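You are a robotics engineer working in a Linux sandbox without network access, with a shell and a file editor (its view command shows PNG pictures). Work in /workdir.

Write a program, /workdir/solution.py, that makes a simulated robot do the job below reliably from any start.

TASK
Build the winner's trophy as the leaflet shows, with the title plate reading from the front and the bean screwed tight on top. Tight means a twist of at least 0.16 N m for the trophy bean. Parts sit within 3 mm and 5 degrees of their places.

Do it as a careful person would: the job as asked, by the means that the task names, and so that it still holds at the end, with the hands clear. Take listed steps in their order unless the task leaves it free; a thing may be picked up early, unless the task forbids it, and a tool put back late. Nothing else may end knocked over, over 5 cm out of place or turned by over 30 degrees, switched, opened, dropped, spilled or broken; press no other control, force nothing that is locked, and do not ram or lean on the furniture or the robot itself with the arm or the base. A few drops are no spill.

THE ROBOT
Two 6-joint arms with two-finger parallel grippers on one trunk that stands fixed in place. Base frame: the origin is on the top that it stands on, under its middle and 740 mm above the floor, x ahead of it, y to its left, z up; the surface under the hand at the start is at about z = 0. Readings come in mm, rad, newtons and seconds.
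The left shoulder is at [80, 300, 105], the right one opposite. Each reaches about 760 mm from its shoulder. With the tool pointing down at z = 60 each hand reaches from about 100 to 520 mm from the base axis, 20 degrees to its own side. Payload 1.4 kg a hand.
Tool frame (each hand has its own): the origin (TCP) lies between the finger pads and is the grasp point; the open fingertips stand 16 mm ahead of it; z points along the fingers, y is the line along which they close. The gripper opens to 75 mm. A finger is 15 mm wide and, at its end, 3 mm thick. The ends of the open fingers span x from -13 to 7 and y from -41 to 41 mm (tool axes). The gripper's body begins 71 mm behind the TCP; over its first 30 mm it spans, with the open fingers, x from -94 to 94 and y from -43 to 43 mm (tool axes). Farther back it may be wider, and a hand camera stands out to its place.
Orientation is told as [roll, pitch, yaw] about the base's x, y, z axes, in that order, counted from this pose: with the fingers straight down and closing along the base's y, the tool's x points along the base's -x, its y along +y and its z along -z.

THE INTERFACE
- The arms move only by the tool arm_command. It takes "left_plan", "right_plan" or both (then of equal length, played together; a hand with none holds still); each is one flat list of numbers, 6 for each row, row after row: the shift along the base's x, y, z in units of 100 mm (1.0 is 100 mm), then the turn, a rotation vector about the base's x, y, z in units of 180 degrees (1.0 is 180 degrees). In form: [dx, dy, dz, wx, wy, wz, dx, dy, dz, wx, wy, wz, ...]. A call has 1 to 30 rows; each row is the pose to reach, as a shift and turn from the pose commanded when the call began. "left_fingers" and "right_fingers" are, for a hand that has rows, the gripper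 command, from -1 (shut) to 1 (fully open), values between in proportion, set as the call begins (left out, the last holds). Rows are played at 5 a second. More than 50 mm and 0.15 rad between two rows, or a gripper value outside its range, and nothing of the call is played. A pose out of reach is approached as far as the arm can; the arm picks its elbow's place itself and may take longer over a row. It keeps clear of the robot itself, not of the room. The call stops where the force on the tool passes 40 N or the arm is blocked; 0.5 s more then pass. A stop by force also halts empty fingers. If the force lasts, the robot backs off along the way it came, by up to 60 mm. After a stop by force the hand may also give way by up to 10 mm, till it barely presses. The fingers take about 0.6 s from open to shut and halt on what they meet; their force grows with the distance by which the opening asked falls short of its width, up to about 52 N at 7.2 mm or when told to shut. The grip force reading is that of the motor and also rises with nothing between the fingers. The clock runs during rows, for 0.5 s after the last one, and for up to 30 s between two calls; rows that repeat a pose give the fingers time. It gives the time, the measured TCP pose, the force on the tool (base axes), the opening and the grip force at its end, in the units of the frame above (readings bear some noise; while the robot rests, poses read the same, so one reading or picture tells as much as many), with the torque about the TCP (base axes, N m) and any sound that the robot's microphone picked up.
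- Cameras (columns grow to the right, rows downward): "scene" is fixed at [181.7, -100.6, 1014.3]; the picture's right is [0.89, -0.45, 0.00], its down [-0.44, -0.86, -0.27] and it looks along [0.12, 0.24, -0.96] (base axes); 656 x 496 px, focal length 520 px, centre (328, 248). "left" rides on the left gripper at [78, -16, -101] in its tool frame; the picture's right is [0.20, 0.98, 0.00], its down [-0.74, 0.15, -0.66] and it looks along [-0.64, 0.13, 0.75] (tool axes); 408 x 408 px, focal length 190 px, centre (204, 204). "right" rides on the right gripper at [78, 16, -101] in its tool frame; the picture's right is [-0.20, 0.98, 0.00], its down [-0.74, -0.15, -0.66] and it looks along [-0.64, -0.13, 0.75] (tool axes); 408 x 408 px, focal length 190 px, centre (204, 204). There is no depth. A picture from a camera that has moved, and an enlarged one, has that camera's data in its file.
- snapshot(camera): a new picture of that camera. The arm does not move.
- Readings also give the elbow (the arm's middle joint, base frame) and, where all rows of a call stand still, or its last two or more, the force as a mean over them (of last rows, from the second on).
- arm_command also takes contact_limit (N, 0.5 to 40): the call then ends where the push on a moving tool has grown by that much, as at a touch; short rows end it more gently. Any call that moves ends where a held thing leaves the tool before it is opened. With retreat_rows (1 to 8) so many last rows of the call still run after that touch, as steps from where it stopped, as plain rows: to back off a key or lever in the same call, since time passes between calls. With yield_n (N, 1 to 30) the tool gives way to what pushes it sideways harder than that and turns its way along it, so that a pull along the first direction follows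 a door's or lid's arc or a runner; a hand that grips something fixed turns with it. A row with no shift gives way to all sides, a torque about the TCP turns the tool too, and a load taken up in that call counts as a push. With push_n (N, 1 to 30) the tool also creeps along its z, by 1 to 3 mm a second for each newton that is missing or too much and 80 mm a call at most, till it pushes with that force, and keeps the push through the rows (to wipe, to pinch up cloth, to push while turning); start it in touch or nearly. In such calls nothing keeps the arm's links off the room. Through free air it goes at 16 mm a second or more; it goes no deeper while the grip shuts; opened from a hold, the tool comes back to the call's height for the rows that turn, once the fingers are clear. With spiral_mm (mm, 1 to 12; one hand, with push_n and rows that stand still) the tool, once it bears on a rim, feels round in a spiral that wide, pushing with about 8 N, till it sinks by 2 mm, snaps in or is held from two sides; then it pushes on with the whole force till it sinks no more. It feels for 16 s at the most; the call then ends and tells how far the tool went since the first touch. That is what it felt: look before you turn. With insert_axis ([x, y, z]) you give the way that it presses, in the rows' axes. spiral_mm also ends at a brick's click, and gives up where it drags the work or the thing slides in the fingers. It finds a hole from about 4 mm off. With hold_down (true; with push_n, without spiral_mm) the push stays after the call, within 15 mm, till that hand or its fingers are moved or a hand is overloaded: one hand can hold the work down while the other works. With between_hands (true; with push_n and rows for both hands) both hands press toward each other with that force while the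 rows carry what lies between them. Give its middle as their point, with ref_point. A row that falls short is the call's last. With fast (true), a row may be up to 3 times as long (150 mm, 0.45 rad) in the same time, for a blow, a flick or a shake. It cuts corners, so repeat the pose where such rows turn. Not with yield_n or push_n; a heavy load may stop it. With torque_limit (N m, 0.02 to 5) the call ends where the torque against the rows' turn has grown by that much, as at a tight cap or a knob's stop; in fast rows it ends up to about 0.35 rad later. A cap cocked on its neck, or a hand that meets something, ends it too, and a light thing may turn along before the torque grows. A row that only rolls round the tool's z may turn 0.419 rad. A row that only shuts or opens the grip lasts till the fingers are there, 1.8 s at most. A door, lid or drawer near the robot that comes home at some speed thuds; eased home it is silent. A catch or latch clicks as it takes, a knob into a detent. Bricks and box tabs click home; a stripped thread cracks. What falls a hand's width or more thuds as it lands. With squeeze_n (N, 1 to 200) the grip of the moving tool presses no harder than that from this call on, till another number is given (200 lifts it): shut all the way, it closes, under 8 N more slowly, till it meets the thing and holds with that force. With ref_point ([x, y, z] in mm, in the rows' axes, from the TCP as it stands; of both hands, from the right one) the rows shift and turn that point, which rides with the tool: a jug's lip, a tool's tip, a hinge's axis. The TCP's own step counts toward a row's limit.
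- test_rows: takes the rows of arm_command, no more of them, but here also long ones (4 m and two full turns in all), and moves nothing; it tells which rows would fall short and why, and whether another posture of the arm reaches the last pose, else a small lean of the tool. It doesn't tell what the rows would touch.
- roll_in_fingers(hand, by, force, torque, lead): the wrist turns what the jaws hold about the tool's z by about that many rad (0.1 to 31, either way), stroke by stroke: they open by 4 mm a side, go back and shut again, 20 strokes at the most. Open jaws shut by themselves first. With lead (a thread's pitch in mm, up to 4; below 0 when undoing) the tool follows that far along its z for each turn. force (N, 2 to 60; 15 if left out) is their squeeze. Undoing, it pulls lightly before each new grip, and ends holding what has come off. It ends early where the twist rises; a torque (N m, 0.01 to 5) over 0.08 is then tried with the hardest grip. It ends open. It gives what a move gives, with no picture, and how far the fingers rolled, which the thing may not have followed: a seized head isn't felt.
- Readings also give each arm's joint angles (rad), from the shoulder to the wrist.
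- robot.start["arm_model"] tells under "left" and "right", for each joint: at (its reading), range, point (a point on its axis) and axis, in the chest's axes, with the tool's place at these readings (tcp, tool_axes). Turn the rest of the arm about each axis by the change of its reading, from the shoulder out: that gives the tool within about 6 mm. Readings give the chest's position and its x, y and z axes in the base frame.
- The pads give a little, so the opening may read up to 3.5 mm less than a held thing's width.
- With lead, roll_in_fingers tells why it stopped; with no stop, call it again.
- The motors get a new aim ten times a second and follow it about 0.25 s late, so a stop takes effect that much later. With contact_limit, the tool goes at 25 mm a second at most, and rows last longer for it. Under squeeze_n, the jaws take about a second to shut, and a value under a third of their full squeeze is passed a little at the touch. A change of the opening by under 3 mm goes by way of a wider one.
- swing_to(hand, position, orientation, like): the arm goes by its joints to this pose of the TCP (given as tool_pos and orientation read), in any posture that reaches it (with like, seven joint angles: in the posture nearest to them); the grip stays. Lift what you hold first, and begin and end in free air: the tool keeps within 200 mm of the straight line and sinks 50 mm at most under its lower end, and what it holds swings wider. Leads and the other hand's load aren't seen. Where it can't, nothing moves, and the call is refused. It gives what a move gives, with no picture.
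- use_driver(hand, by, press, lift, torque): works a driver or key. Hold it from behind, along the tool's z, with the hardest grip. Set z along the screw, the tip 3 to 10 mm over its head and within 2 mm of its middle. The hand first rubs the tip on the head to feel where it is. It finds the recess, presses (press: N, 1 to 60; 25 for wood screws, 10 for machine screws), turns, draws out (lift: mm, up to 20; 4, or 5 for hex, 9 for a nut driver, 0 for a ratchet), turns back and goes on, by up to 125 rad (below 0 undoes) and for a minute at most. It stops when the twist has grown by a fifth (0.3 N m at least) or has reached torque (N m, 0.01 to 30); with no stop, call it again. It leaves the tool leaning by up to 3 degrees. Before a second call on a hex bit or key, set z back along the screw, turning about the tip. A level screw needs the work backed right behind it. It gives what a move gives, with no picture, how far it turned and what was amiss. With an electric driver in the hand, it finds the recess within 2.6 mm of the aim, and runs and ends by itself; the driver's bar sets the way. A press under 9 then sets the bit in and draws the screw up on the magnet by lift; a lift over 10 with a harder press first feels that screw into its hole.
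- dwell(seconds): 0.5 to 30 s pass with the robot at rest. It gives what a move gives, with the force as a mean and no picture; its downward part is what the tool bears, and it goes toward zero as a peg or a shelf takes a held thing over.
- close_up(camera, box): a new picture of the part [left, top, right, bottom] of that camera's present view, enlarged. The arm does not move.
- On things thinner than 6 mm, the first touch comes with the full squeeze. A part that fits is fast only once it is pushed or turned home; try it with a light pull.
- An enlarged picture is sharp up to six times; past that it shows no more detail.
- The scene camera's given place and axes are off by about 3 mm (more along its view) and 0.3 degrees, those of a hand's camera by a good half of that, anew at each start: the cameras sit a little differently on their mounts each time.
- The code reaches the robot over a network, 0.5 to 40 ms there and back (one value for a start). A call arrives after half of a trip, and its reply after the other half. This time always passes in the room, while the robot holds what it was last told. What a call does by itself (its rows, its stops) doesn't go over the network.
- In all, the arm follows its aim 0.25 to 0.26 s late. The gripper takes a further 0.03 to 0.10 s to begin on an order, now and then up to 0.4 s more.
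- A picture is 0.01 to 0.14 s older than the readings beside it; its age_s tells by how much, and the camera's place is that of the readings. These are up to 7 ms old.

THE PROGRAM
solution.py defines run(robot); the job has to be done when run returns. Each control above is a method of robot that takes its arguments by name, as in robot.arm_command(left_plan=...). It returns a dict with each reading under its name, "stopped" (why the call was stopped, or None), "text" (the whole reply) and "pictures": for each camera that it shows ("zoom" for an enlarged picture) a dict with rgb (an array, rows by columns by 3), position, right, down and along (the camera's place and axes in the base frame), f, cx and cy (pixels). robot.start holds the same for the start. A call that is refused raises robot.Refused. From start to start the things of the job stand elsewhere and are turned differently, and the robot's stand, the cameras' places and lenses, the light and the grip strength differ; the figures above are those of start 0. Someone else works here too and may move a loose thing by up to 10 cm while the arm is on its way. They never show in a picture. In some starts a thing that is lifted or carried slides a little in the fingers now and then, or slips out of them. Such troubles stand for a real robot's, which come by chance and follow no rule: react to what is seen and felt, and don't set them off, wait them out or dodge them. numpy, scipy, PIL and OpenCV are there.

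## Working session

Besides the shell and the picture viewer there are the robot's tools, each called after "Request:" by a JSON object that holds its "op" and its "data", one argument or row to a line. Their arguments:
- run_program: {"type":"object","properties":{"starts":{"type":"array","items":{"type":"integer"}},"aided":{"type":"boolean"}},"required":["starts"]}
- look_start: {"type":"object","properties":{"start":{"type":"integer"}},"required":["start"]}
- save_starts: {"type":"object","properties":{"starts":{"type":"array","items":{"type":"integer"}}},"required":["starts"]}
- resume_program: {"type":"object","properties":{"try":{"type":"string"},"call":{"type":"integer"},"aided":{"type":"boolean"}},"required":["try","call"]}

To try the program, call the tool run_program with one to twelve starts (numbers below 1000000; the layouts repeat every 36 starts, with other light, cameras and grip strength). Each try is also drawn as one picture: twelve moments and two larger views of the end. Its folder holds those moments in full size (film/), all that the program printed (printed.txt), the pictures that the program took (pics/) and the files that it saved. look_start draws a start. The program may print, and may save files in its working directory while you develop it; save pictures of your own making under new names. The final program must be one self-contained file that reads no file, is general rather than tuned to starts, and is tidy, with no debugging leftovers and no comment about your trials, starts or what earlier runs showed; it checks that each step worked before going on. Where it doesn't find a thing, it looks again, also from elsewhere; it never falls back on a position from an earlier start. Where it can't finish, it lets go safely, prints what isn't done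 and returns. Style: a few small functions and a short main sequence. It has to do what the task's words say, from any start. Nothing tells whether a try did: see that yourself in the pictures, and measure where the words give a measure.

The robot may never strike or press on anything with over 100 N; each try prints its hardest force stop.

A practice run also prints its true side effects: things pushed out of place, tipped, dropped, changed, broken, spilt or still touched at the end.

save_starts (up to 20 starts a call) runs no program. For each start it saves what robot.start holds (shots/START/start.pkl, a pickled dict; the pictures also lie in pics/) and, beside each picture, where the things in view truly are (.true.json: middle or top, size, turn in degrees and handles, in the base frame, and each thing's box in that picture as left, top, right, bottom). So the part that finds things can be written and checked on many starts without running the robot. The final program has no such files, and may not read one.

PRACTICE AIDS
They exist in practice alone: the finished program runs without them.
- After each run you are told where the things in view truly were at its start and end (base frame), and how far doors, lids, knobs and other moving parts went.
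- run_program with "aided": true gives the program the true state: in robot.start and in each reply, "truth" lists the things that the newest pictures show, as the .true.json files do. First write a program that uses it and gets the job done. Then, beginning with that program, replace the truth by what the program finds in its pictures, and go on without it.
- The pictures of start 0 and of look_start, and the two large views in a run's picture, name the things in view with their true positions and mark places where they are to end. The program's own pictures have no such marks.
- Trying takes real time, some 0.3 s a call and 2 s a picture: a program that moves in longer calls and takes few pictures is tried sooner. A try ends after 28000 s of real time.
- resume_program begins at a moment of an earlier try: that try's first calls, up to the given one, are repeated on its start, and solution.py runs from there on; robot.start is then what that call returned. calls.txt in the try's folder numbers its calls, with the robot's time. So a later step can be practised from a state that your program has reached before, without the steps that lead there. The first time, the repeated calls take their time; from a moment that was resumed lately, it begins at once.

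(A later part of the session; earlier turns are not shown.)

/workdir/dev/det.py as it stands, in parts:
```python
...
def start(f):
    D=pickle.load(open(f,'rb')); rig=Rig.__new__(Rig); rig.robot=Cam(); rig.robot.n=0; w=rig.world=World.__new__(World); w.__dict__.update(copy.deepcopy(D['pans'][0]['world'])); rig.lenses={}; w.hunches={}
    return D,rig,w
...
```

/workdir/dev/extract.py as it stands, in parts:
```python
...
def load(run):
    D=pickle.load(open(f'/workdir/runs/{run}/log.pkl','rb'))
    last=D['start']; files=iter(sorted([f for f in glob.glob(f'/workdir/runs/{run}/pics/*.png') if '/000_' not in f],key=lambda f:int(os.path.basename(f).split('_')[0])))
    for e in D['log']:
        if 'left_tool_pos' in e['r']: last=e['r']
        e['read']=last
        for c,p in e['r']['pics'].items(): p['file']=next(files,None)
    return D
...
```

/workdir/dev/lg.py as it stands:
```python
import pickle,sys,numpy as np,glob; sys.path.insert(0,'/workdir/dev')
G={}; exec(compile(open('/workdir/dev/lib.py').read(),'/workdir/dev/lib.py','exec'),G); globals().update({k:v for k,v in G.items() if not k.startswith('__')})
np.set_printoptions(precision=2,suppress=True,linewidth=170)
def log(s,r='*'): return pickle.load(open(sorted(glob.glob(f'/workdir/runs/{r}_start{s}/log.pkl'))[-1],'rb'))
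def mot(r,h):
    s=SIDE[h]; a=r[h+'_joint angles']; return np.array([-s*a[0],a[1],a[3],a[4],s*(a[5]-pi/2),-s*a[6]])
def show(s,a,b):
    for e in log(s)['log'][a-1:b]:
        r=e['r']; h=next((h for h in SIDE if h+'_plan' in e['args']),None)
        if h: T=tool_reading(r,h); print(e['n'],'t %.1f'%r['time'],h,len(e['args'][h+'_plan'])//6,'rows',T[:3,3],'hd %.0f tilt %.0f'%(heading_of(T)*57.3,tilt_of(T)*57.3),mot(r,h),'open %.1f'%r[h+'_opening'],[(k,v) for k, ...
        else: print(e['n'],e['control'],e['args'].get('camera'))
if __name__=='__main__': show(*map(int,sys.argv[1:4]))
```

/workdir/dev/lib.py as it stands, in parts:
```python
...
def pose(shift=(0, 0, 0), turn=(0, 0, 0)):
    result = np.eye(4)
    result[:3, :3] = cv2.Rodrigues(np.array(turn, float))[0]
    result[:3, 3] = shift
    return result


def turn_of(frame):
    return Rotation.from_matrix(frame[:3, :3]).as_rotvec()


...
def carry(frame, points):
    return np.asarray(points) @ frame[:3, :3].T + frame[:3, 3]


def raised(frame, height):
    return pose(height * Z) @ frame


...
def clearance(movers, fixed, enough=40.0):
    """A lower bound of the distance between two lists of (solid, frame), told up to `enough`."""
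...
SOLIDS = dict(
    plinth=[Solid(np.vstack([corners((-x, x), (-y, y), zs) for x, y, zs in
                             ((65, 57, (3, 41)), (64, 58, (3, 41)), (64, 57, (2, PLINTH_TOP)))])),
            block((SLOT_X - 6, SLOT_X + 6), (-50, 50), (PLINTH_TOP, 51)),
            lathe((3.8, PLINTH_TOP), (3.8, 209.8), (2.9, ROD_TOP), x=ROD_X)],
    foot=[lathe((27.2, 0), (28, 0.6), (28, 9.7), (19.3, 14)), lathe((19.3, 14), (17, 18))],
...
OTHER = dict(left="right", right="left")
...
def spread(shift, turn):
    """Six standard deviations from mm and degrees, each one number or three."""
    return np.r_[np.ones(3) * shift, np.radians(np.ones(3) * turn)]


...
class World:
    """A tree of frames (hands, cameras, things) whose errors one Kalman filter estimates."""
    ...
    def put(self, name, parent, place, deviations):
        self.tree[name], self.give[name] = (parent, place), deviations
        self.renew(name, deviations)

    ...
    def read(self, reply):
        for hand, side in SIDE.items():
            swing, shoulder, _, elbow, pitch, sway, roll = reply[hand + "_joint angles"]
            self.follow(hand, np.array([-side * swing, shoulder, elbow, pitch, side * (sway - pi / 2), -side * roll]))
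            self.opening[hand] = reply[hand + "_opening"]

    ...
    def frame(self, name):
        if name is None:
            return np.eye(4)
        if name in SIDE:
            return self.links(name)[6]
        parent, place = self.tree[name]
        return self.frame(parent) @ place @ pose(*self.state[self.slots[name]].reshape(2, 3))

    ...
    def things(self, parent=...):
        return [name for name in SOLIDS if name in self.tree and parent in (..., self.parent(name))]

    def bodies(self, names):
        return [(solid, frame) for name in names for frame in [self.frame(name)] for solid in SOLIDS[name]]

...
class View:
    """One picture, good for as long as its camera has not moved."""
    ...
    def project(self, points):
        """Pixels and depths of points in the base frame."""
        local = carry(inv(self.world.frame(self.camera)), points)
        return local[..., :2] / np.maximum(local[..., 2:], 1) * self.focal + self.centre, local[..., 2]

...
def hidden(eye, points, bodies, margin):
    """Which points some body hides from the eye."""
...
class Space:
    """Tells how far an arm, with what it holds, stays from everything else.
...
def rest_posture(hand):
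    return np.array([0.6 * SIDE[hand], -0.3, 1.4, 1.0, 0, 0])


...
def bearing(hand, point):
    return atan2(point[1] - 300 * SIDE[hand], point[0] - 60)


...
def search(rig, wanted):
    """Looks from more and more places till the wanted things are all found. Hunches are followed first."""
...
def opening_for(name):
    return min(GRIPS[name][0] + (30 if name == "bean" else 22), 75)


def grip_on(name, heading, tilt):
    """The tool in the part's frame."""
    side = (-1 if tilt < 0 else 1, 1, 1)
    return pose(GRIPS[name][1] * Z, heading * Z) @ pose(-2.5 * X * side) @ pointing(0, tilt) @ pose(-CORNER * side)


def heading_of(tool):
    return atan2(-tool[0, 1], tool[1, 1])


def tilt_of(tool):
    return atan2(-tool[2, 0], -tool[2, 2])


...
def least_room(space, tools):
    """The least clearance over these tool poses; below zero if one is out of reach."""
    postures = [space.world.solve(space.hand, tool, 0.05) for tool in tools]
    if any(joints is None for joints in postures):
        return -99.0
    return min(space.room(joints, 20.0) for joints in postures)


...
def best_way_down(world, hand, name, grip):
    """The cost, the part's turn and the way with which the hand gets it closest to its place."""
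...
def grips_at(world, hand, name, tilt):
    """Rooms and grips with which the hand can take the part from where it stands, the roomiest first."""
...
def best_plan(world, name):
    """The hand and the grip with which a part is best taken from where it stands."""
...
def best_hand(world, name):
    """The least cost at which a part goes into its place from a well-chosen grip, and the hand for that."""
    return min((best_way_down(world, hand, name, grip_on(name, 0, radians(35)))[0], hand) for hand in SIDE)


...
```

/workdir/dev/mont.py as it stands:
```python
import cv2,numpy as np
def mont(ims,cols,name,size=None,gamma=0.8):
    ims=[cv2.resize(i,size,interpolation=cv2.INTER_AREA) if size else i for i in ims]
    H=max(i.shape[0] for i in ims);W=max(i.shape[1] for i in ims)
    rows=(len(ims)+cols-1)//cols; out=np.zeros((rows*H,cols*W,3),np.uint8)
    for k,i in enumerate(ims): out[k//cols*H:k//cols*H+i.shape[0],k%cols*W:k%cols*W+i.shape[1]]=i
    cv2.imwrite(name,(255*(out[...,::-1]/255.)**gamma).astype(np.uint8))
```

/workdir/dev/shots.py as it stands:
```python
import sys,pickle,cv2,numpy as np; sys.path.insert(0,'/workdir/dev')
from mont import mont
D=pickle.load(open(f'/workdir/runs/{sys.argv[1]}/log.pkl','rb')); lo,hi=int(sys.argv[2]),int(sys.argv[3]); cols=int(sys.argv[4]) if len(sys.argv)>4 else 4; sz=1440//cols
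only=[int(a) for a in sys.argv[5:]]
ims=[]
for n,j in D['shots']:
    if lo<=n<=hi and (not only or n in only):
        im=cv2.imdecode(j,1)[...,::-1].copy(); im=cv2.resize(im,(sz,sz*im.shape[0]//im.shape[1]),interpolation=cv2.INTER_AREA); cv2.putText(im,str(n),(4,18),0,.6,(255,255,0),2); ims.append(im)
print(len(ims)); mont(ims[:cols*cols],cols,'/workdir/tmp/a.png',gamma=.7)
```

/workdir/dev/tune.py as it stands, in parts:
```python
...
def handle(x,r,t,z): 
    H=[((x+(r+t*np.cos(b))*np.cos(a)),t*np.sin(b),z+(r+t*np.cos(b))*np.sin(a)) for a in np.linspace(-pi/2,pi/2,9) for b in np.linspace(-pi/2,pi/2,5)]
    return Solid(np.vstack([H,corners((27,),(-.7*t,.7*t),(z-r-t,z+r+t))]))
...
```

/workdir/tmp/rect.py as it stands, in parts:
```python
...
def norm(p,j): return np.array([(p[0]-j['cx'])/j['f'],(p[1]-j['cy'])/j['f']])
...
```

View /workdir/tmp/a.png

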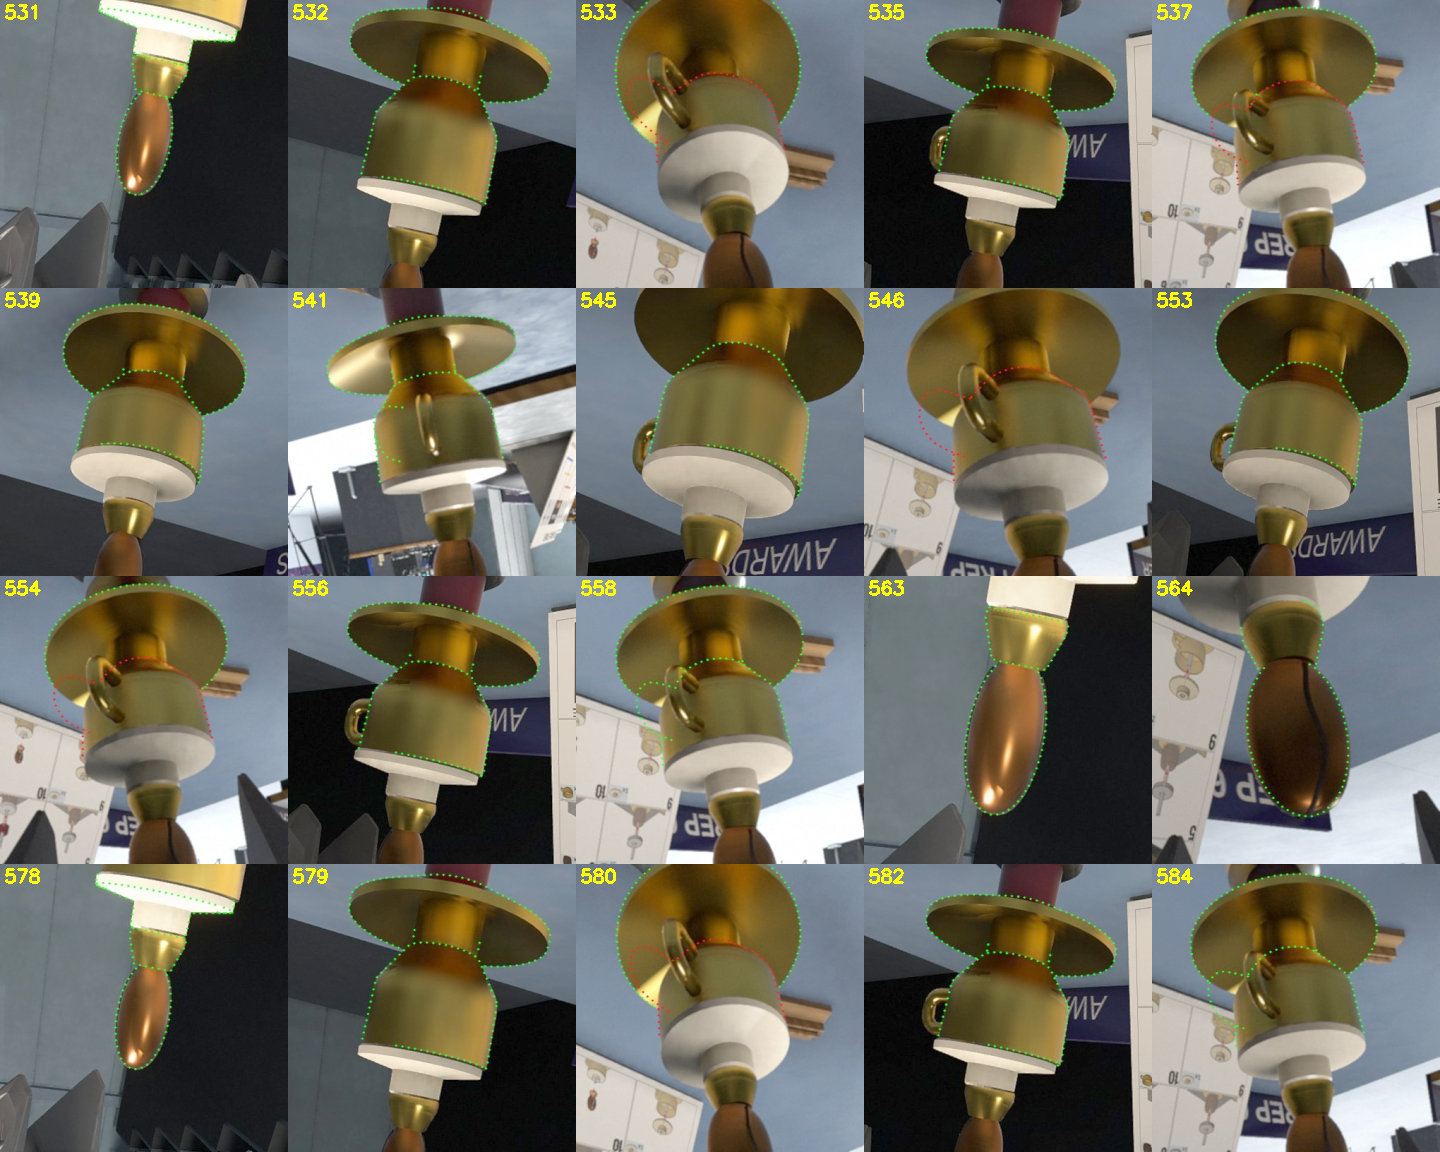

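```bash
cd /workdir && for s in 120 122 123 124 126 127 129 131; do echo == $s; grep -E "stroke" runs/034_start$s/notes.txt | sed -E 's/\[\(\[[0-9., -]*, ([0-9.]+)\], /z\1 bean /; s/, [0-9]+\), \(\[[^]]*\], / cup /; s/, [0-9]+\), \(\[.*//' | awk '/True/{f=1} {if(f){if(p!=""){print p; p=""}; print} else p=$0}' | cut -c1-150; done; grep "inspect cup" runs/034_start127/notes.txt | sed -E "s/\{'name.*'yaw': (-?[0-9.]+), 'tilt': [0-9]+, 'foot_top_z': \[14.*/ truth \1/" | head -14; ls runs/034_start127/pics | head -5; python - <<'EOF'
import pickle
s=pickle.load(open('/workdir/shots/0/start.pkl','rb')); print(s['arm_model']['left']['range'],s['arm_model']['right']['range'])
EOF
```

```text
== 120
[483] stroke False False turned 114 [-3.7 -0.9  0.3] [0.05, -0.05, -0.01] z230.0 bean 84.0 cup -88.0
[488] stroke False True turned 33 [-1.   1.   0.4] [0.0, -0.11, -0.04] z230.0 bean 50.0 cup -88.0
[493] stroke True True turned 6 [-0.5  2.1  0.3] [0.14, 0.05, 0.02] z230.0 bean 38.0 cup -88.0
== 122
[496] stroke False False turned 113 [-3.3  1.   0. ] [0.04, -0.04, 0.1] z230.0 bean 99.0 cup -88.0
[501] stroke False True turned 27 [-0.8  2.1 -0.3] [0.07, -0.07, -0.05] z230.0 bean 73.0 cup -88.0
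[506] stroke True True turned 8 [0.  2.8 0.2] [0.11, -0.11, -0.08] z230.0 bean 64.0 cup -88.0
== 123
[466] stroke False False turned 113 [ 0.  -3.9  0. ] [0.07, -0.02, 0.04] z230.0 bean -83.0 cup -88.0
[471] stroke False True turned 36 [-2.7 -1.4 -0.2] [0.11, 0.04, -0.04] z230.0 bean -113.0 cup -88.0
[476] stroke True False turned 13 [ 4.1 -0.6  2.6] [-0.09, -0.03, 0.06] z230.0 bean -117.0 cup -88.0
[481] stroke False True turned 17 [-1.7 -1.2  0.9] [0.05, 0.05, -0.02] z230.0 bean -117.0 cup -88.0
[486] stroke True False turned 13 [ 4.2 -1.1  3.3] [0.04, 0.05, 0.14] z230.0 bean -117.0 cup -88.0
[491] stroke False True turned 44 [-1.6  0.4 -0.1] [0.1, -0.02, -0.07] z230.0 bean -122.0 cup -88.0
[496] stroke True False turned 14 [-0.1 -0.8 -0.4] [0.11, 0.08, -0.18] z230.0 bean -125.0 cup -88.0
[501] stroke False True turned 49 [ 0.7 -1.1 -0.7] [0.08, 0.1, 0.0] z230.0 bean -125.0 cup -88.0
[506] stroke True True turned 1 [-0.7 -1.4 -0.4] [-0.01, 0.06, 0.0] z230.0 bean -126.0 cup -88.0
== 124
[480] stroke False False turned 110 [-3.9  0.3 -0.1] [0.03, -0.21, 0.06] z230.0 bean 78.0 cup -91.0
[485] stroke False True turned 6 [-1.3  2.9 -0.1] [-0.04, 0.01, -0.04] z230.0 bean 69.0 cup -91.0
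[490] stroke True True turned 7 [-1.3  1.6 -0.8] [0.19, -0.02, -0.02] z230.0 bean 61.0 cup -91.0
== 126
[449] stroke False False turned 113 [-3.1  0.9 -1.7] [0.03, -0.09, 0.07] z230.0 bean -86.0 cup -92.0
[454] stroke False True turned 23 [-0.7  3.9 -3.8] [0.05, -0.05, -0.12] z230.0 bean -109.0 cup -92.0
[459] stroke True False turned 12 [-1.6 -2.3  0.9] [0.1, -0.12, 0.26] z230.0 bean -123.0 cup -93.0
[464] stroke False True turned 2 [-1.5  7.2 -6. ] [0.08, -0.03, -0.04] z230.0 bean -123.0 cup -93.0
[469] stroke True True turned 1 [-0.8  4.4 -4.5] [-0.13, -0.06, -0.03] z230.0 bean -124.0 cup -93.0
[499] stroke False True turned 1 [-0.5  4.4 -4.2] [0.02, -0.02, 0.02] z230.0 bean -124.0 cup -92.0
[504] stroke True False turned 12 [-1.5 -4.4  4. ] [-0.15, 0.01, 0.27] z230.0 bean -136.0 cup -93.0
[509] stroke False True turned 1 [-0.6  4.6 -4.7] [0.09, -0.05, 0.11] z230.0 bean -137.0 cup -93.0
[514] stroke True True turned -0 [-1.   4.4 -3.3] [-0.01, -0.09, 0.13] z230.0 bean -138.0 cup -93.0
== 127
[496] stroke False False turned 116 [ 0.7 -4.   0.1] [0.07, 0.07, 0.08] z229.0 bean 166.0 cup -94.0
[501] stroke False True turned 13 [-3.2 -2.2  0.2] [0.04, 0.13, -0.03] z229.0 bean 152.0 cup -95.0
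[506] stroke True False turned 13 [2.9 0.2 1.1] [-0.04, -0.03, 0.2] z229.0 bean 137.0 cup -100.0
[511] stroke False True turned 6 [-2.7 -1.9  0.3] [0.07, 0.09, 0.04] z229.0 bean 131.0 cup -100.0
[516] stroke True False turned 13 [4.1 1.5 3. ] [-0.06, 0.05, 0.19] z229.0 bean 118.0 cup -105.0
[521] stroke False True turned 2 [-3.  -2.3 -0.5] [0.11, -0.07, -0.02] z229.0 bean 115.0 cup -105.0
[526] stroke True True turned 0 [-2.2 -2.9 -0.8] [0.19, 0.03, 0.02] z229.0 bean 114.0 cup -105.0
[568] stroke False True turned 8 [-3.6 -1.1  0.1] [0.08, 0.01, -0.05] z229.0 bean 109.0 cup -110.0
[573] stroke True True turned 7 [-2.2 -1.1  0.3] [-0.03, 0.2, -0.01] z229.0 bean 106.0 cup -112.0
== 129
[491] stroke False False turned 120 [-1.3 -6.  -0.3] [0.2, -0.05, 0.06] z230.0 bean -38.0 cup -89.0
[496] stroke False True turned 66 [1.1 1.5 1.7] [0.05, 0.07, -0.1] z230.0 bean -114.0 cup -89.0
[501] stroke True False turned 13 [ 4.2 -0.8  3.3] [0.04, 0.11, 0.08] z230.0 bean -113.0 cup -89.0
[506] stroke False True turned 44 [-1.9 -1.6 -0.2] [0.2, 0.08, -0.03] z230.0 bean -119.0 cup -89.0
[511] stroke True False turned 14 [ 3.7 -0.1  3.4] [-0.04, 0.17, 0.05] z230.0 bean -115.0 cup -89.0
[516] stroke False True turned 46 [-1.3 -1.5 -2.6] [0.19, 0.02, 0.02] z230.0 bean -120.0 cup -89.0
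[521] stroke True True turned 9 [-3.  -0.8  0.4] [-0.02, 0.12, -0.06] z230.0 bean -127.0 cup -89.0
== 131
[683] stroke False False turned 113 [-0.6 -7.5 -0.6] [0.24, 0.06, 0.05] z230.0 bean 106.0 cup -91.0
[688] stroke False True turned 40 [-2.1 -2.2 -0.4] [0.11, 0.11, -0.03] z230.0 bean 73.0 cup -91.0
[693] stroke True False turned 13 [4.8 1.6 5.8] [0.05, 0.02, 0.13] z230.0 bean 73.0 cup -91.0
[698] stroke False True turned 44 [-2.4 -2.2 -2. ] [0.1, 0.03, -0.1] z230.0 bean 68.0 cup -91.0
[703] stroke True False turned 13 [3.7 1.2 2.4] [0.08, -0.01, 0.0] z230.0 bean 65.0 cup -91.0
[708] stroke False True turned 50 [1.4 1.5 0.7] [0.16, 0.09, 0.01] z230.0 bean 62.0 cup -91.0
[713] stroke True False turned 12 [4.1 1.2 5.1] [0.05, -0.05, 0.18] z230.0 bean 52.0 cup -91.0
[718] stroke False True turned 63 [0.  1.4 1.6] [0.01, -0.05, 0.01] z230.0 bean 52.0 cup -91.0
[723] stroke True True turned -0 [-5.9 -4.2 -0.7] [0.15, -0.05, -0.09] z230.0 bean 52.0 cup -91.0
[302] inspect cup left None 1 [-0.14 -0.13  0.01] yaw -177.9 sd 0.6  truth -179.0
[303] inspect cup right None 2 [-0.33 -0.03 -0.3 ] yaw -178.2 sd 0.5  truth -179.0
[317] inspect cup left None 1 [0.1  0.19 0.75] yaw -93.0 sd 0.8  truth -91.0
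[318] inspect cup right None 2 [0.46 0.1  0.62] yaw -92.9 sd 0.5  truth -91.0
[330] inspect cup left None 1 [0.19 0.13 0.17] yaw -94.7 sd 2.4  truth -87.0
[331] inspect cup right None 2 [0.01 0.29 0.47] yaw -94.1 sd 0.7  truth -87.0
[343] inspect cup left None 1 [0.39 0.16 0.42] yaw -86.5 sd 2.6  truth -82.0
[344] inspect cup right None 2 [0.48 0.11 0.5 ] yaw -84.3 sd 0.7  truth -82.0
[355] inspect cup left None 1 [0.4  0.18 0.46] yaw -87.8 sd 2.8  truth -86.0
[356] inspect cup right None 2 [0.46 0.14 0.51] yaw -85.1 sd 0.7  truth -86.0
[367] inspect cup left None 1 [0.39 0.25 0.4 ] yaw -92.4 sd 2.6  truth -90.0
[368] inspect cup right None 2 [0.34 0.31 0.53] yaw -88.9 sd 0.7  truth -90.0
[532] inspect cup left None 1 [0.47 0.79 0.39] yaw -89.8 sd 3.0  truth -105.0
[533] inspect cup right None 1 [0.48 0.79 0.39] yaw -89.9 sd 3.0  truth -105.0
000_left.json
000_left.png
000_right.json
000_right.png
000_scene.json
[[-2.58309, 3.01942], [-1.53589, 2.05949], [0.0, 0.0], [0.03491, 3.05433], [-1.53589, 1.53589], [0.03491, 3.10669], [-2.05949, 2.05949]] [[-2.58309, 3.01942], [-1.53589, 2.05949], [0.0, 0.0], [0.03491, 3.05433], [-1.53589, 1.53589], [0.03491, 3.10669], [-2.05949, 2.05949]]
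```

```bash
cd /workdir && for s in 122 131; do echo == $s; awk '/closed plate/{f=1} /DONE plate/{f=0} f' runs/034_start$s/notes.txt | grep -v " fit " | cut -c1-170 | head -40; done; python - <<'EOF'
exec(open('/workdir/dev/lg.py').read().split('if __name__')[0])
for s,a,b in((122,68,114),):
  for e in log(s)['log'][a:b]:
    t=[t for t in e['r'].get('truth') or [] if t['name']=='title plate']
    if t and e['control']=='close_up' and e['args']['camera']=='left': print(e['n'],t[0]['centre'],t[0]['yaw'],t[0]['tilt'],t[0]['foot_top_z'],e['after']['plate'][1][:3,3],turn_of(e['after']['plate'][1])*57.3,e['after']['plinth'][1][:3,3])
EOF
```

```text
== 122
[66] closed plate 2.4 [-0.57 -0.44  0.29] [ 0.09 -0.13 -0.03] [-2.36  0.41  0.84]
[68] ===== plate left tilt 10 ends 0.0 yaw 0
[73] seen {'plinth', 'plate'} [-0.84  1.78 24.24] sd [0.3  0.45 0.38] in hand [0.1  0.95 1.1  0.65 0.14 0.01]
[77] seen {'plinth', 'plate'} [ 2.97 -0.84  7.2 ] sd [0.21 0.32 0.3 ] in hand [0.07 1.27 1.35 0.75 0.18 0.05]
[81] seen {'plinth', 'plate'} [-1.02 -1.38  5.12] sd [0.19 0.28 0.27] in hand [0.07 1.27 1.33 0.76 0.19 0.07]
[82] at -4 [-0.13 -0.4  -2.15] [ 1.8 -1.6  6.3]
[83] pushed [ 0.36  0.62 -4.83] [1.1 0.8 8.2]
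[84] wiggled [-0.64  0.12 -5.01] [-0.3 -1.1  4.7]
[86] seen {'plinth', 'plate'} [ 0.53 -0.84 -5.55] sd [0.3  0.53 0.38] in hand [ 0.33  0.76  0.18 -0.97 -0.03 -0.06]
[90] seen {'plinth', 'plate'} [ 0.51 -0.22  3.7 ] sd [0.2  0.32 0.27] in hand [ 0.14  0.04  0.73 -1.68  0.18 -0.02]
[91] at -4 [ 0.1  -0.52 -2.51] [ 2.5 -1.5  4.7]
[92] pushed [ 0.18  0.16 -5.39] [ 1.4 -0.6  8.9]
[93] wiggled [ 0.18  0.29 -4.8 ] [ 0.5 -2.6  6. ]
[95] seen {'plinth', 'plate'} [ 0.54 -0.23 -5.16] sd [0.31 0.52 0.38] in hand [ 0.38 -0.36  0.16 -3.32 -0.09  0.07]
[99] seen {'plinth', 'plate'} [-1.93 -1.89  5.89] sd [0.24 0.34 0.28] in hand [ 0.17 -1.38  0.5  -4.23  0.12 -0.03]
[100] at -4 [-0.12 -0.62 -2.41] [ 0.9 -0.4  4.4]
[101] pushed [ 0.03  1.16 -5.41] [ 1.4 -2.1  9.1]
[102] wiggled [-0.43  0.32 -5.47] [ 0.7 -2.3  6.1]
[104] seen {'plinth', 'plate'} [-0.08 -0.81 -6.04] sd [0.34 0.54 0.41] in hand [ 0.25 -2.53 -0.22 -6.79  0.08  0.09]
[108] seen {'plinth', 'plate'} [ 0.31 -1.    4.72] sd [0.27 0.39 0.35] in hand [ 0.19 -2.87 -0.26 -6.91  0.14  0.  ]
[109] at -4 [-0.1  -0.09 -3.58] [-0.9 -0.4  1.1]
[110] pushed [-0.07 -0.02 -4.87] [ 0.5 -1.3  8.9]
[111] wiggled [ 0.06 -0.39 -4.46] [ 0.4 -3.2  5.9]
[113] seen {'plinth', 'plate'} [ 0.15 -0.5  -4.  ] sd [0.33 0.54 0.43] in hand [ 0.22 -2.82 -0.26 -7.12  0.12 -0.01]
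[113] TROUBLE plate the plate does not go into its place {'name': 'title plate', 'centre': [240.0, 49.0, 66.0], 'size': [90.0, 3.0, 36.0], 'yaw': -90.0, 'tilt': 2, 'foot_
[119] ===== plate left tilt 3 ends 0.0 yaw 0
[123] seen {'plinth', 'plate'} [ 3.09 -0.55 22.6 ] sd [0.26 0.39 0.37] in hand [ 0.   -3.67  1.04 -7.97  0.32  0.08]
[127] seen {'plinth', 'plate'} [ 0.99 -0.99  4.4 ] sd [0.22 0.32 0.31] in hand [-0.   -3.49  1.05 -7.88  0.34  0.04]
[128] at -4 [ 0.21 -0.01 -4.99] [-0.1  0.2  0.3]
[129] pushed [ 0.56 -0.53 -9.13] [ 1.3 -1.7  6.4]
[131] seen {'plinth', 'plate'} [ 0.39  0.58 -8.94] sd [0.3  0.43 0.35] in hand [ 0.12 -2.26  0.9  -8.07  0.38 -0.08]
[135] inspect plate left None 1 [ 0.19  0.48 -1.38] yaw 0.0 sd 0.2 {'name': 'title plate', 'centre': [240.0, 49.0, 60.0], 'size': [90.0, 3.0, 36.0], 'yaw': -90.0, 'tilt':
[136] inspect plate right None 2 [ 0.35  0.21 -0.46] yaw 0.1 sd 0.2 {'name': 'title plate', 'centre': [240.0, 49.0, 60.0], 'size': [90.0, 3.0, 36.0], 'yaw': -90.0, 'tilt'
== 131
[205] closed plate 2.2 [ 0.01 -1.53  1.1 ] [-0.11  0.1  -0.12] [-0.89 -0.23  2.11]
[207] ===== plate left tilt 10 ends 0.0 yaw 0
[212] seen {'plinth', 'plate'} [-0.19  1.98 25.07] sd [0.25 0.4  0.33] in hand [-0.09  0.76  1.07  0.68  0.34  0.1 ]
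[216] seen {'plinth', 'plate'} [-1.31  0.67  4.33] sd [0.21 0.31 0.28] in hand [-0.05  0.84  1.12  0.78  0.31  0.1 ]
[217] at -4 [-0.41 -0.6  -2.65] [1.5 0.3 2.6]
[218] pushed [-0.86  0.04 -4.6 ] [1.5 0.3 9. ]
[219] wiggled [-1.03 -1.45 -5.09] [ 0.4 -2.9  6.8]
[221] seen {'plinth', 'plate'} [ 0.85 -1.92 -6.51] sd [0.38 0.63 0.44] in hand [ 0.73  0.36 -0.17 -0.69 -0.77  0.04]
[225] seen {'plinth', 'plate'} [-0.93 -1.56  4.83] sd [1.12 1.27 1.26] in hand [-0.06 -0.49 -0.36 -1.6   0.43  0.08]
[226] at -4 [ 0.14  0.08 -4.85] [1.6 0.7 3. ]
[227] pushed [ 0.31  0.22 -5.88] [ 1.4 -1.8  8.4]
[228] wiggled [ 0.73 -0.37 -4.59] [ 0.3 -2.9  5.8]
[230] seen {'plinth', 'plate'} [ 0.62 -0.21 -4.09] sd [0.28 0.42 0.31] in hand [ 0.06 -0.26  0.21 -3.21  0.44 -0.05]
[234] seen {'plinth', 'plate'} [0.8  1.28 3.46] sd [0.22 0.32 0.29] in hand [-0.03 -0.45  0.43 -2.98  0.53  0.11]
[235] at -4 [ 0.83 -0.79 -2.44] [-0.3  0.   3.2]
[236] pushed [ 1.11  0.4  -4.73] [ 1.7 -1.1  8.8]
[237] wiggled [-0.29 -1.23 -4.46] [-0.4 -2.5  3.8]
[239] seen {'plinth', 'plate'} [ 0.02 -1.48 -6.49] sd [0.35 0.57 0.44] in hand [ 0.42 -0.92 -1.07 -4.73  0.04  0.16]
[243] seen {'plinth', 'plate'} [-0.96 -1.3   4.68] sd [1.67 1.79 1.87] in hand [-0.29 -1.71 -0.97 -4.62  1.16  0.12]
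[244] at -4 [-0.52 -0.54 -3.08] [ 1.9 -3.1  0.5]
[245] pushed [ 0.07 -1.29 -6.23] [ 1.6 -1.6  8.4]
[246] wiggled [-0.08 -1.07 -5.62] [ 0.1 -4.3  4.1]
[248] seen {'plinth', 'plate'} [ 0.76 -1.27 -5.9 ] sd [0.35 0.54 0.41] in hand [ 0.31 -1.66 -1.76 -6.09  0.37  0.01]
[252] seen {'plinth', 'plate'} [-1.97 -0.54  7.17] sd [0.56 0.7  0.64] in hand [ 0.12 -2.42 -0.97 -6.42  0.52  0.09]
[253] at -4 [-0.69 -1.62 -3.43] [0.6 0.2 3. ]
[254] pushed [-0.49 -1.85 -4.71] [ 1.3 -1.3  9.3]
[255] wiggled [-0.64 -2.32 -4.09] [-0.9 -2.8  4.9]
[257] seen {'plinth', 'plate'} [ 0.42 -2.3  -4.01] sd [0.33 0.46 0.33] in hand [ 0.45 -2.37 -1.18 -7.23  0.17 -0.01]
[257] TROUBLE plate the plate does not go into its place {'name': 'title plate', 'centre': [240.0, 47.0, 66.0], 'size': [90.0, 3.0, 36.0], 'yaw': -90.0, 'tilt': 2, 'foot_
[263] ===== plate left tilt 3 ends 0.0 yaw 0
[267] seen {'plinth', 'plate'} [ 2.96 -4.1  22.44] sd [0.26 0.39 0.35] in hand [ 0.08 -2.94  0.01 -7.01  0.5   0.15]
[271] seen {'plinth', 'plate'} [-0.31  1.61  4.13] sd [0.26 0.36 0.31] in hand [ 0.07 -2.95  0.1  -6.98  0.43  0.15]
[272] at -4 [-0.25  1.29 -4.01] [-0.4  0.2  1.8]
[273] pushed [-0.5   0.63 -8.91] [ 1.2 -0.5  3.7]
[275] seen {'plinth', 'plate'} [ 0.2   1.64 -9.47] sd [0.29 0.42 0.31] in hand [ 0.42 -2.07 -0.5  -6.93 -0.03  0.11]
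[279] inspect plate left None 1 [ 0.02  2.78 -3.28] yaw -0.0 sd 0.3 {'name': 'title plate', 'centre': [240.0, 50.0, 60.0], 'size': [90.0, 3.0, 36.0], 'yaw': -90.0, 'tilt'
[280] inspect plate right None 2 [ 0.65  2.5  -0.96] yaw -0.0 sd 0.2 {'name': 'title plate', 'centre': [240.0, 50.0, 60.0], 'size': [90.0, 3.0, 36.0], 'yaw': -90.0, 'tilt
73 [239.0, 52.0, 93.0] -90.0 0 [75.0, 111.0] [238.65  50.45  75.2 ] [ 0.47  0.14 -0.2 ] [289.56  48.48   0.01]
77 [243.0, 49.0, 76.0] -90.0 1 [58.0, 94.0] [242.58  47.81  58.17] [-0.2  -0.4  -0.08] [289.67  48.48   0.01]
81 [239.0, 48.0, 74.0] -90.0 0 [56.0, 92.0] [238.69  47.23  56.07] [-0.24  0.22 -0.13] [289.78  48.44   0.01]
86 [240.0, 49.0, 65.0] -90.0 3 [44.0, 85.0] [240.15  47.8   45.4 ] [-1.85 -0.74 -0.34] [289.68  48.48   0.01]
90 [241.0, 49.0, 73.0] -90.0 1 [54.0, 91.0] [240.2   48.34  54.65] [-0.41  0.5  -0.  ] [289.76  48.41   0.01]
95 [240.0, 49.0, 65.0] -90.0 3 [44.0, 85.0] [240.2   48.35  45.79] [-1.74 -0.95 -0.07] [289.73  48.45   0.01]
99 [238.0, 48.0, 74.0] -90.0 1 [55.0, 93.0] [237.75  46.72  56.83] [-1.03  0.47 -0.28] [289.76  48.44   0.01]
104 [240.0, 49.0, 64.0] -90.0 4 [43.0, 85.0] [239.56  47.81  44.9 ] [-2.64 -0.8  -0.26] [289.7   48.47   0.01]
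108 [240.0, 48.0, 75.0] -90.0 1 [56.0, 94.0] [239.86  47.65  55.66] [-0.14 -0.12 -0.06] [289.64  48.5    0.01]
113 [240.0, 49.0, 66.0] -90.0 2 [47.0, 85.0] [239.68  48.17  46.93] [-0.49 -0.75 -0.26] [289.6   48.52   0.01]
```

```bash
cd /workdir && python dev/shots.py 034_start122 68 113 4 72 73 76 77 81 82 85 86 88 89 112 113
```

```text
10
```

View /workdir/tmp/a.png

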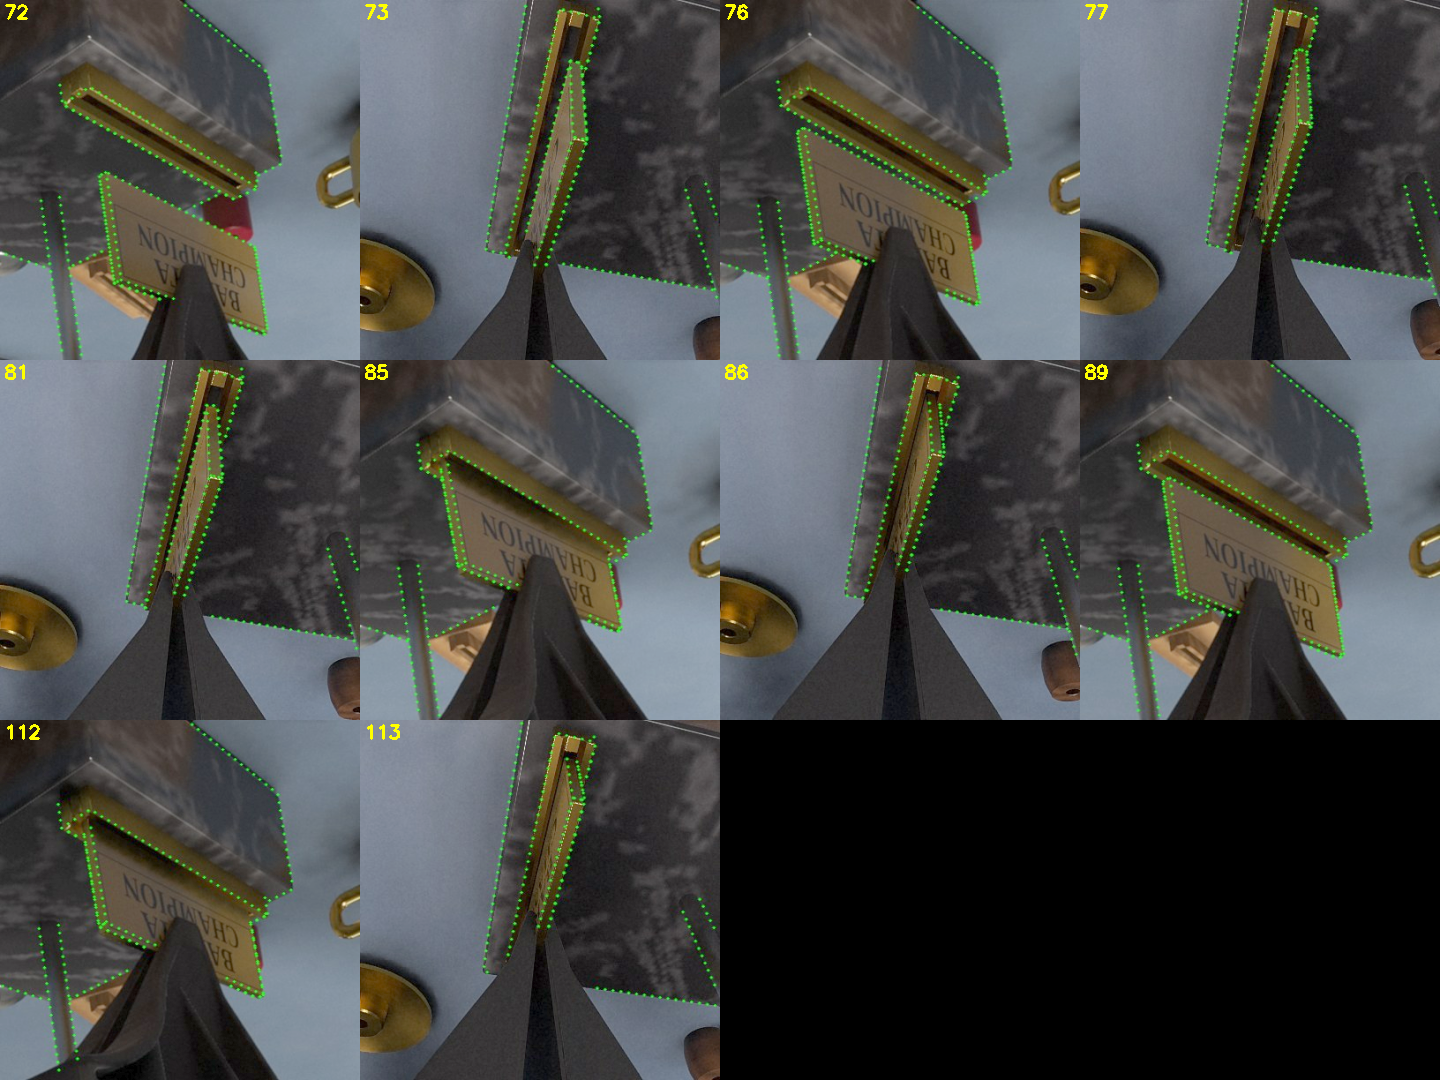

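```bash
cd /workdir && python - <<'EOF'
import glob,re
for f in sorted(glob.glob('runs/03[14]_*/notes.txt')):
    cur=None; out=[]
    for l in open(f):
        m=re.search(r'===== (\w+)',l)
        if m: cur=m.group(1)
        m=re.search(r'(pushed|wiggled) \[([^]]*)\]',l)
        if m:
            v=[float(x) for x in m.group(2).split()]
            if m.group(1)=='wiggled': out.append('%s %.0f>%.0f'%(cur,last,v[2]))
            last=v[2]
    print(f[5:17],' | '.join(out))
EOF
ls runs/034_start130/*.pkl; cat > tmp/t.py <<'EOF'
exec(open('/workdir/dev/lg.py').read().split('if __name__')[0])
import zlib
d=pickle.loads(zlib.decompress(open(glob.glob('/workdir/runs/034_start130/state_plate*')[0],'rb').read()))
w=World.__new__(World); w.__dict__.update(d['world'])
h,grip=best_plan(w,'foot'); print(h,tilt_of(grip)*57.3,heading_of(w.frame('foot')@grip)*57.3,best_hand(w,'foot'),best_way_down(w,h,'foot',grip)[0])
name='foot'; tried=copy.deepcopy(w); space=Space(w,h,opening_for(name),[name],{},None,[rest_posture(OTHER[h])])
for y in range(-490,500,35):
    s=''
    for x in range(120,460,35):
        place=pose((x,y,0),(bearing(h,(x,y))-heading_of(grip))*Z); tried.put(name,None,place,spread(0,0))
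        a=clearance(tried.bodies([name]),space.fixed)>30; b=least_room(space,[raised(place@grip,z) for z in(0,70)])>10
        s+=('a' if a else '.')+('b' if b else '.')+(('L' if any(r>10 for r,_ in grips_at(tried,'left',name,radians(35))) else '.')+('R' if any(r>10 for r,_ in grips_at(tried,'right',name,radians(35))) else '.') if a else '  ')+' '
    if y<200: print('%4d'%y,s)
EOF
OMP_NUM_THREADS=1 python tmp/t.py
```

```text
031_start108 plate -6>-6
031_start109 plate -3>-4
031_start110 plate -3>-5
031_start111 plate -3>-6 | plate -3>-5 | plate -4>-5 | plate -5>-5 | plate -5>-6
031_start112 
031_start113 plate -5>-5 | plate -4>-3
031_start114 
031_start115 plate -4>-4 | plate -4>-4
031_start116 
031_start117 
031_start118 
031_start119 
034_start120 
034_start121 
034_start122 plate -5>-5 | plate -5>-5 | plate -5>-5 | plate -5>-4 | collar -10>-17 | saucer -3>-17
034_start123 
034_start124 
034_start125 
034_start126 plate -4>-3 | plate -1>-2
034_start127 plate -4>-3
034_start128 plate -6>-6
034_start129 
034_start130 
034_start131 plate -5>-5 | plate -6>-5 | plate -5>-4 | plate -6>-6 | plate -5>-4
runs/034_start130/log.pkl
runs/034_start130/state_plate_92.pkl
runs/034_start130/state_survey_62.pkl
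right -30.00220984178251 -76.605859704403 (np.float64(0.0), 'left') inf
-490 a..R a..R a..R a..R a..R a..R a..R a..R a..R a..R 
-455 a..R a..R a..R a..R a..R a..R a..R a..R a..R a..R 
-420 ..   a... a..R a..R a..R a..R a..R a..R a..R a..R 
-385 ..   a... a..R a..R a..R a..R a..R a..R a..R a..R 
-350 ..   a... a... a..R a..R a..R a..R ..   ..   ..   
-315 ..   a... a... a..R a..R a..R a..R ..   ..   ..   
-280 ..   a... a... a..R a..R a..R a..R ..   ..   ..   
-245 ..   a... a.L. a.LR a.LR a.LR a..R ..   ..   ..   
-210 ..   a.L. a.LR a.LR a.LR a.LR a.LR a.LR a..R a..R 
-175 ..   a.LR a.LR a.LR a.LR a.LR a.LR a.LR ..   ..   
-140 ..   a.LR a.LR a.LR a.LR a.LR a.LR a.LR ..   ..   
-105 a.LR a.LR a.LR a.LR a.LR a.LR a.LR ..   ..   ..   
 -70 a.LR a.LR a.LR a.LR a.LR a.LR a.LR a.LR ..   ..   
 -35 a.LR a.LR a.LR a.LR a.LR a.LR a.LR a.LR ..   ..   
   0 a.LR a.LR a.LR a.LR a.LR a.LR a.LR a.LR a.LR a.LR 
  35 a.LR a.LR a.LR ..   ..   ..   ..   ..   a.LR a.LR 
  70 a.LR a.LR ..   ..   ..   ..   ..   ..   ..   a.LR 
 105 a.LR a.LR ..   ..   ..   ..   ..   ..   ..   a.LR 
 140 a..R a.LR ..   ..   ..   ..   ..   ..   ..   a.L. 
 175 ..   a..R ..   ..   ..   ..   ..   ..   ..   ..   
```

```bash
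cd /workdir && cat > tmp/t.py <<'EOF'
exec(open('/workdir/dev/lg.py').read().split('if __name__')[0])
import zlib
d=pickle.loads(zlib.decompress(open(glob.glob('/workdir/runs/034_start130/state_plate*')[0],'rb').read()))
w=World.__new__(World); w.__dict__.update(d['world']); h='right'; name='foot'
space=Space(w,h,opening_for(name),[n for n in w.things() if n!='stand'],{},None,[rest_posture(OTHER[h])])
print('      ',' '.join('%4d'%r for r in range(100,480,20)))
for t in (-30,-24,-15,-8,0,15,28,35):
  for z in (0,70):
    print('%3d %2d'%(t,z),' '.join('%4.0f'%least_room(space,[pose((60+r,-300,z))@grip_on(name,0,radians(t))]) for r in range(100,480,20)))
EOF
OMP_NUM_THREADS=1 python tmp/t.py
```

```text
        100  120  140  160  180  200  220  240  260  280  300  320  340  360  380  400  420  440  460
-30  0   -1   14   20   20   20   20   20   20   20  -99  -99  -99  -99  -99  -99  -99  -99  -99  -99
-30 70  -99  -99  -99  -99  -99  -99  -99  -99  -99  -99  -99  -99  -99  -99  -99  -99  -99  -99  -99
-24  0  -10    6   20   20   20   20   20   20   20   20   20  -99  -99  -99  -99  -99  -99  -99  -99
-24 70   -1   10   20   20  -99  -99  -99  -99  -99  -99  -99  -99  -99  -99  -99  -99  -99  -99  -99
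-15  0  -25   -7   10   20   20   20   20   20   20   20   20   20   20   20  -99  -99  -99  -99  -99
-15 70   -7    5   17   20   20   20   20   20   20  -99  -99  -99  -99  -99  -99  -99  -99  -99  -99
 -8  0  -38  -20   -2   16   20   20   20   20   20   20   20   20   20   20   20   20  -99  -99  -99
 -8 70  -13   -1   12   20   20   20   20   20   20   20   20   20   20  -99  -99  -99  -99  -99  -99
  0  0  -47  -29  -10    9   20   20   20   20   20   20   20   20   20   20   20   20   20   20  -99
  0 70  -15   -3   10   20   20   20   20   20   20   20   20   20   20   20   20  -99  -99  -99  -99
 15  0  -54  -50  -47  -27   -6   16   20   20   20   20   20   20   20   20   20   20   20   20   20
 15 70  -32  -22  -10    2   14   20   20   20   20   20   20   20   20   20   20   20   20   20   20
 28  0  -74  -65  -50  -34  -16   -5    1   20   20   20   20   20   20   20   20   20   20   20   20
 28 70  -48  -42  -32  -27  -14    4   20   20   20   20   20   20   20   20   20   20   20   20   20
 35  0  -76  -75  -56  -43  -23   -4   12   20   20   20   20   20   20   20   20   20   20   20   20
 35 70  -48  -49  -46  -43  -24   -5   13   20   20   20   20   20   20   20   20   20   20   20   20
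```

```bash
cd /workdir && ls runs/034_start127/pics | sed -n '6,14p'; cat > dev/handle_data.py <<'EOF'
exec(open('/workdir/dev/lg.py').read().split('if __name__')[0])
import json
out=[]
for d in sorted(glob.glob('/workdir/runs/03[14]_*')):
    L=pickle.load(open(d+'/log.pkl','rb'))['log']; files=sorted(glob.glob(d+'/pics/*.png')); k=3; truth=None; r=None
    files=[f for f in files if not f.split('/')[-1].startswith('000_')]; k=0
    for e in L:
        for t in e['r'].get('truth') or []:
            if t['name']=='trophy cup': truth=t
        if 'left_opening' in e['r']: r=e['r']
        if not e['r']['pics']: continue
        f=files[k] if k<len(files) else None; k+=1
        tree=e.get('after') or e['tree']
        if tree.get('cup',(0,))[0]=='plinth' and 'cup' in [x[0] for x in e.get('fits',[])] and f:
            p=list(e['r']['pics'].values())[0]; j=json.load(open(f[:-4]+'.json'))
            out.append(dict(run=d[-12:],n=e['n'],file=f,pic=p,tree=tree,cam=e['args']['camera'],yaw=truth['yaw'],r=r,hands=e['hands'],fits=e['fits'],ok=abs(j.get('f',j.get('focal',0))-p['f'])<1))
pickle.dump(out,open('/workdir/tmp/handle.pkl','wb')); print(len(out),sum(o['ok'] for o in out),j.keys())
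EOF
python dev/handle_data.py
```

```text
000_scene.png
001_scene.json
001_scene.png
002_zoom.json
002_zoom.png
003_zoom.json
003_zoom.png
004_zoom.json
004_zoom.png
269 269 dict_keys(['position', 'right', 'down', 'along', 'f', 'cx', 'cy', 'age_s'])
```

```bash
cd /workdir && cat > dev/handle0.py <<'EOF'
exec(open('/workdir/dev/lg.py').read().split('if __name__')[0])
from mont import mont
D=pickle.load(open('/workdir/tmp/handle.pkl','rb')); start=pickle.load(open('/workdir/shots/0/start.pkl','rb'))
def view_of(o):
    w=World(start); w.read(o['r'])
    for n,(par,F) in o['tree'].items():
        if n in SOLIDS or 'camera' in n: w.put(n,None,F,spread(0,0))
    F=w.frame('cup'); w.put('cup',None,pose(F[:3,3],radians(o['yaw'])*Z),spread(0,0))
    return View(w,o['cam'],dict(o['pic'],rgb=cv2.imread(o['file'])[...,::-1].copy()))
if __name__=='__main__':
  a=np.linspace(-pi/2,pi/2,13); LOOP=np.vstack([[(x,0,16.5) for x in(29,31,33,35)],np.c_[36.6+7*np.cos(a),0*a,23.5+7*np.sin(a)],[(x,0,30.5) for x in(35,33,31)]])
  ims=[]
  for o in D[::4]:
    v=view_of(o); w=v.world; eye=w.frame(v.camera)[:3,3]; line=carry(w.frame('cup'),LOOP)
    if hidden(eye,line,w.bodies(['cup'])[:1],0).mean()>.5: continue
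    out=np.cross(np.gradient(line,axis=0),line-eye); out/=norm(out,axis=1,keepdims=True)
    px=v.project(np.vstack([line+3.3*out,line-3.3*out]))[0]; c=px.mean(0); k=240/(44*v.focal/v.project(line)[1].mean())
    im=cv2.warpAffine(v.rgb,np.float32([[k,0,120-k*(c[0]-.5)],[0,k,120-k*(c[1]-.5)]]),(240,240))
    for p in (px-c)*k+120: cv2.circle(im,(int(p[0]),int(p[1])),1,(0,255,0),-1)
    cv2.putText(im,'%s %d'%(o['run'][-3:],o['n']),(2,14),0,.5,(255,255,0),1); ims.append(im)
  print(len(ims)); mont(ims[:30],6,'/workdir/tmp/a.png',gamma=.7)
EOF
python dev/handle0.py
```

```text
36
```

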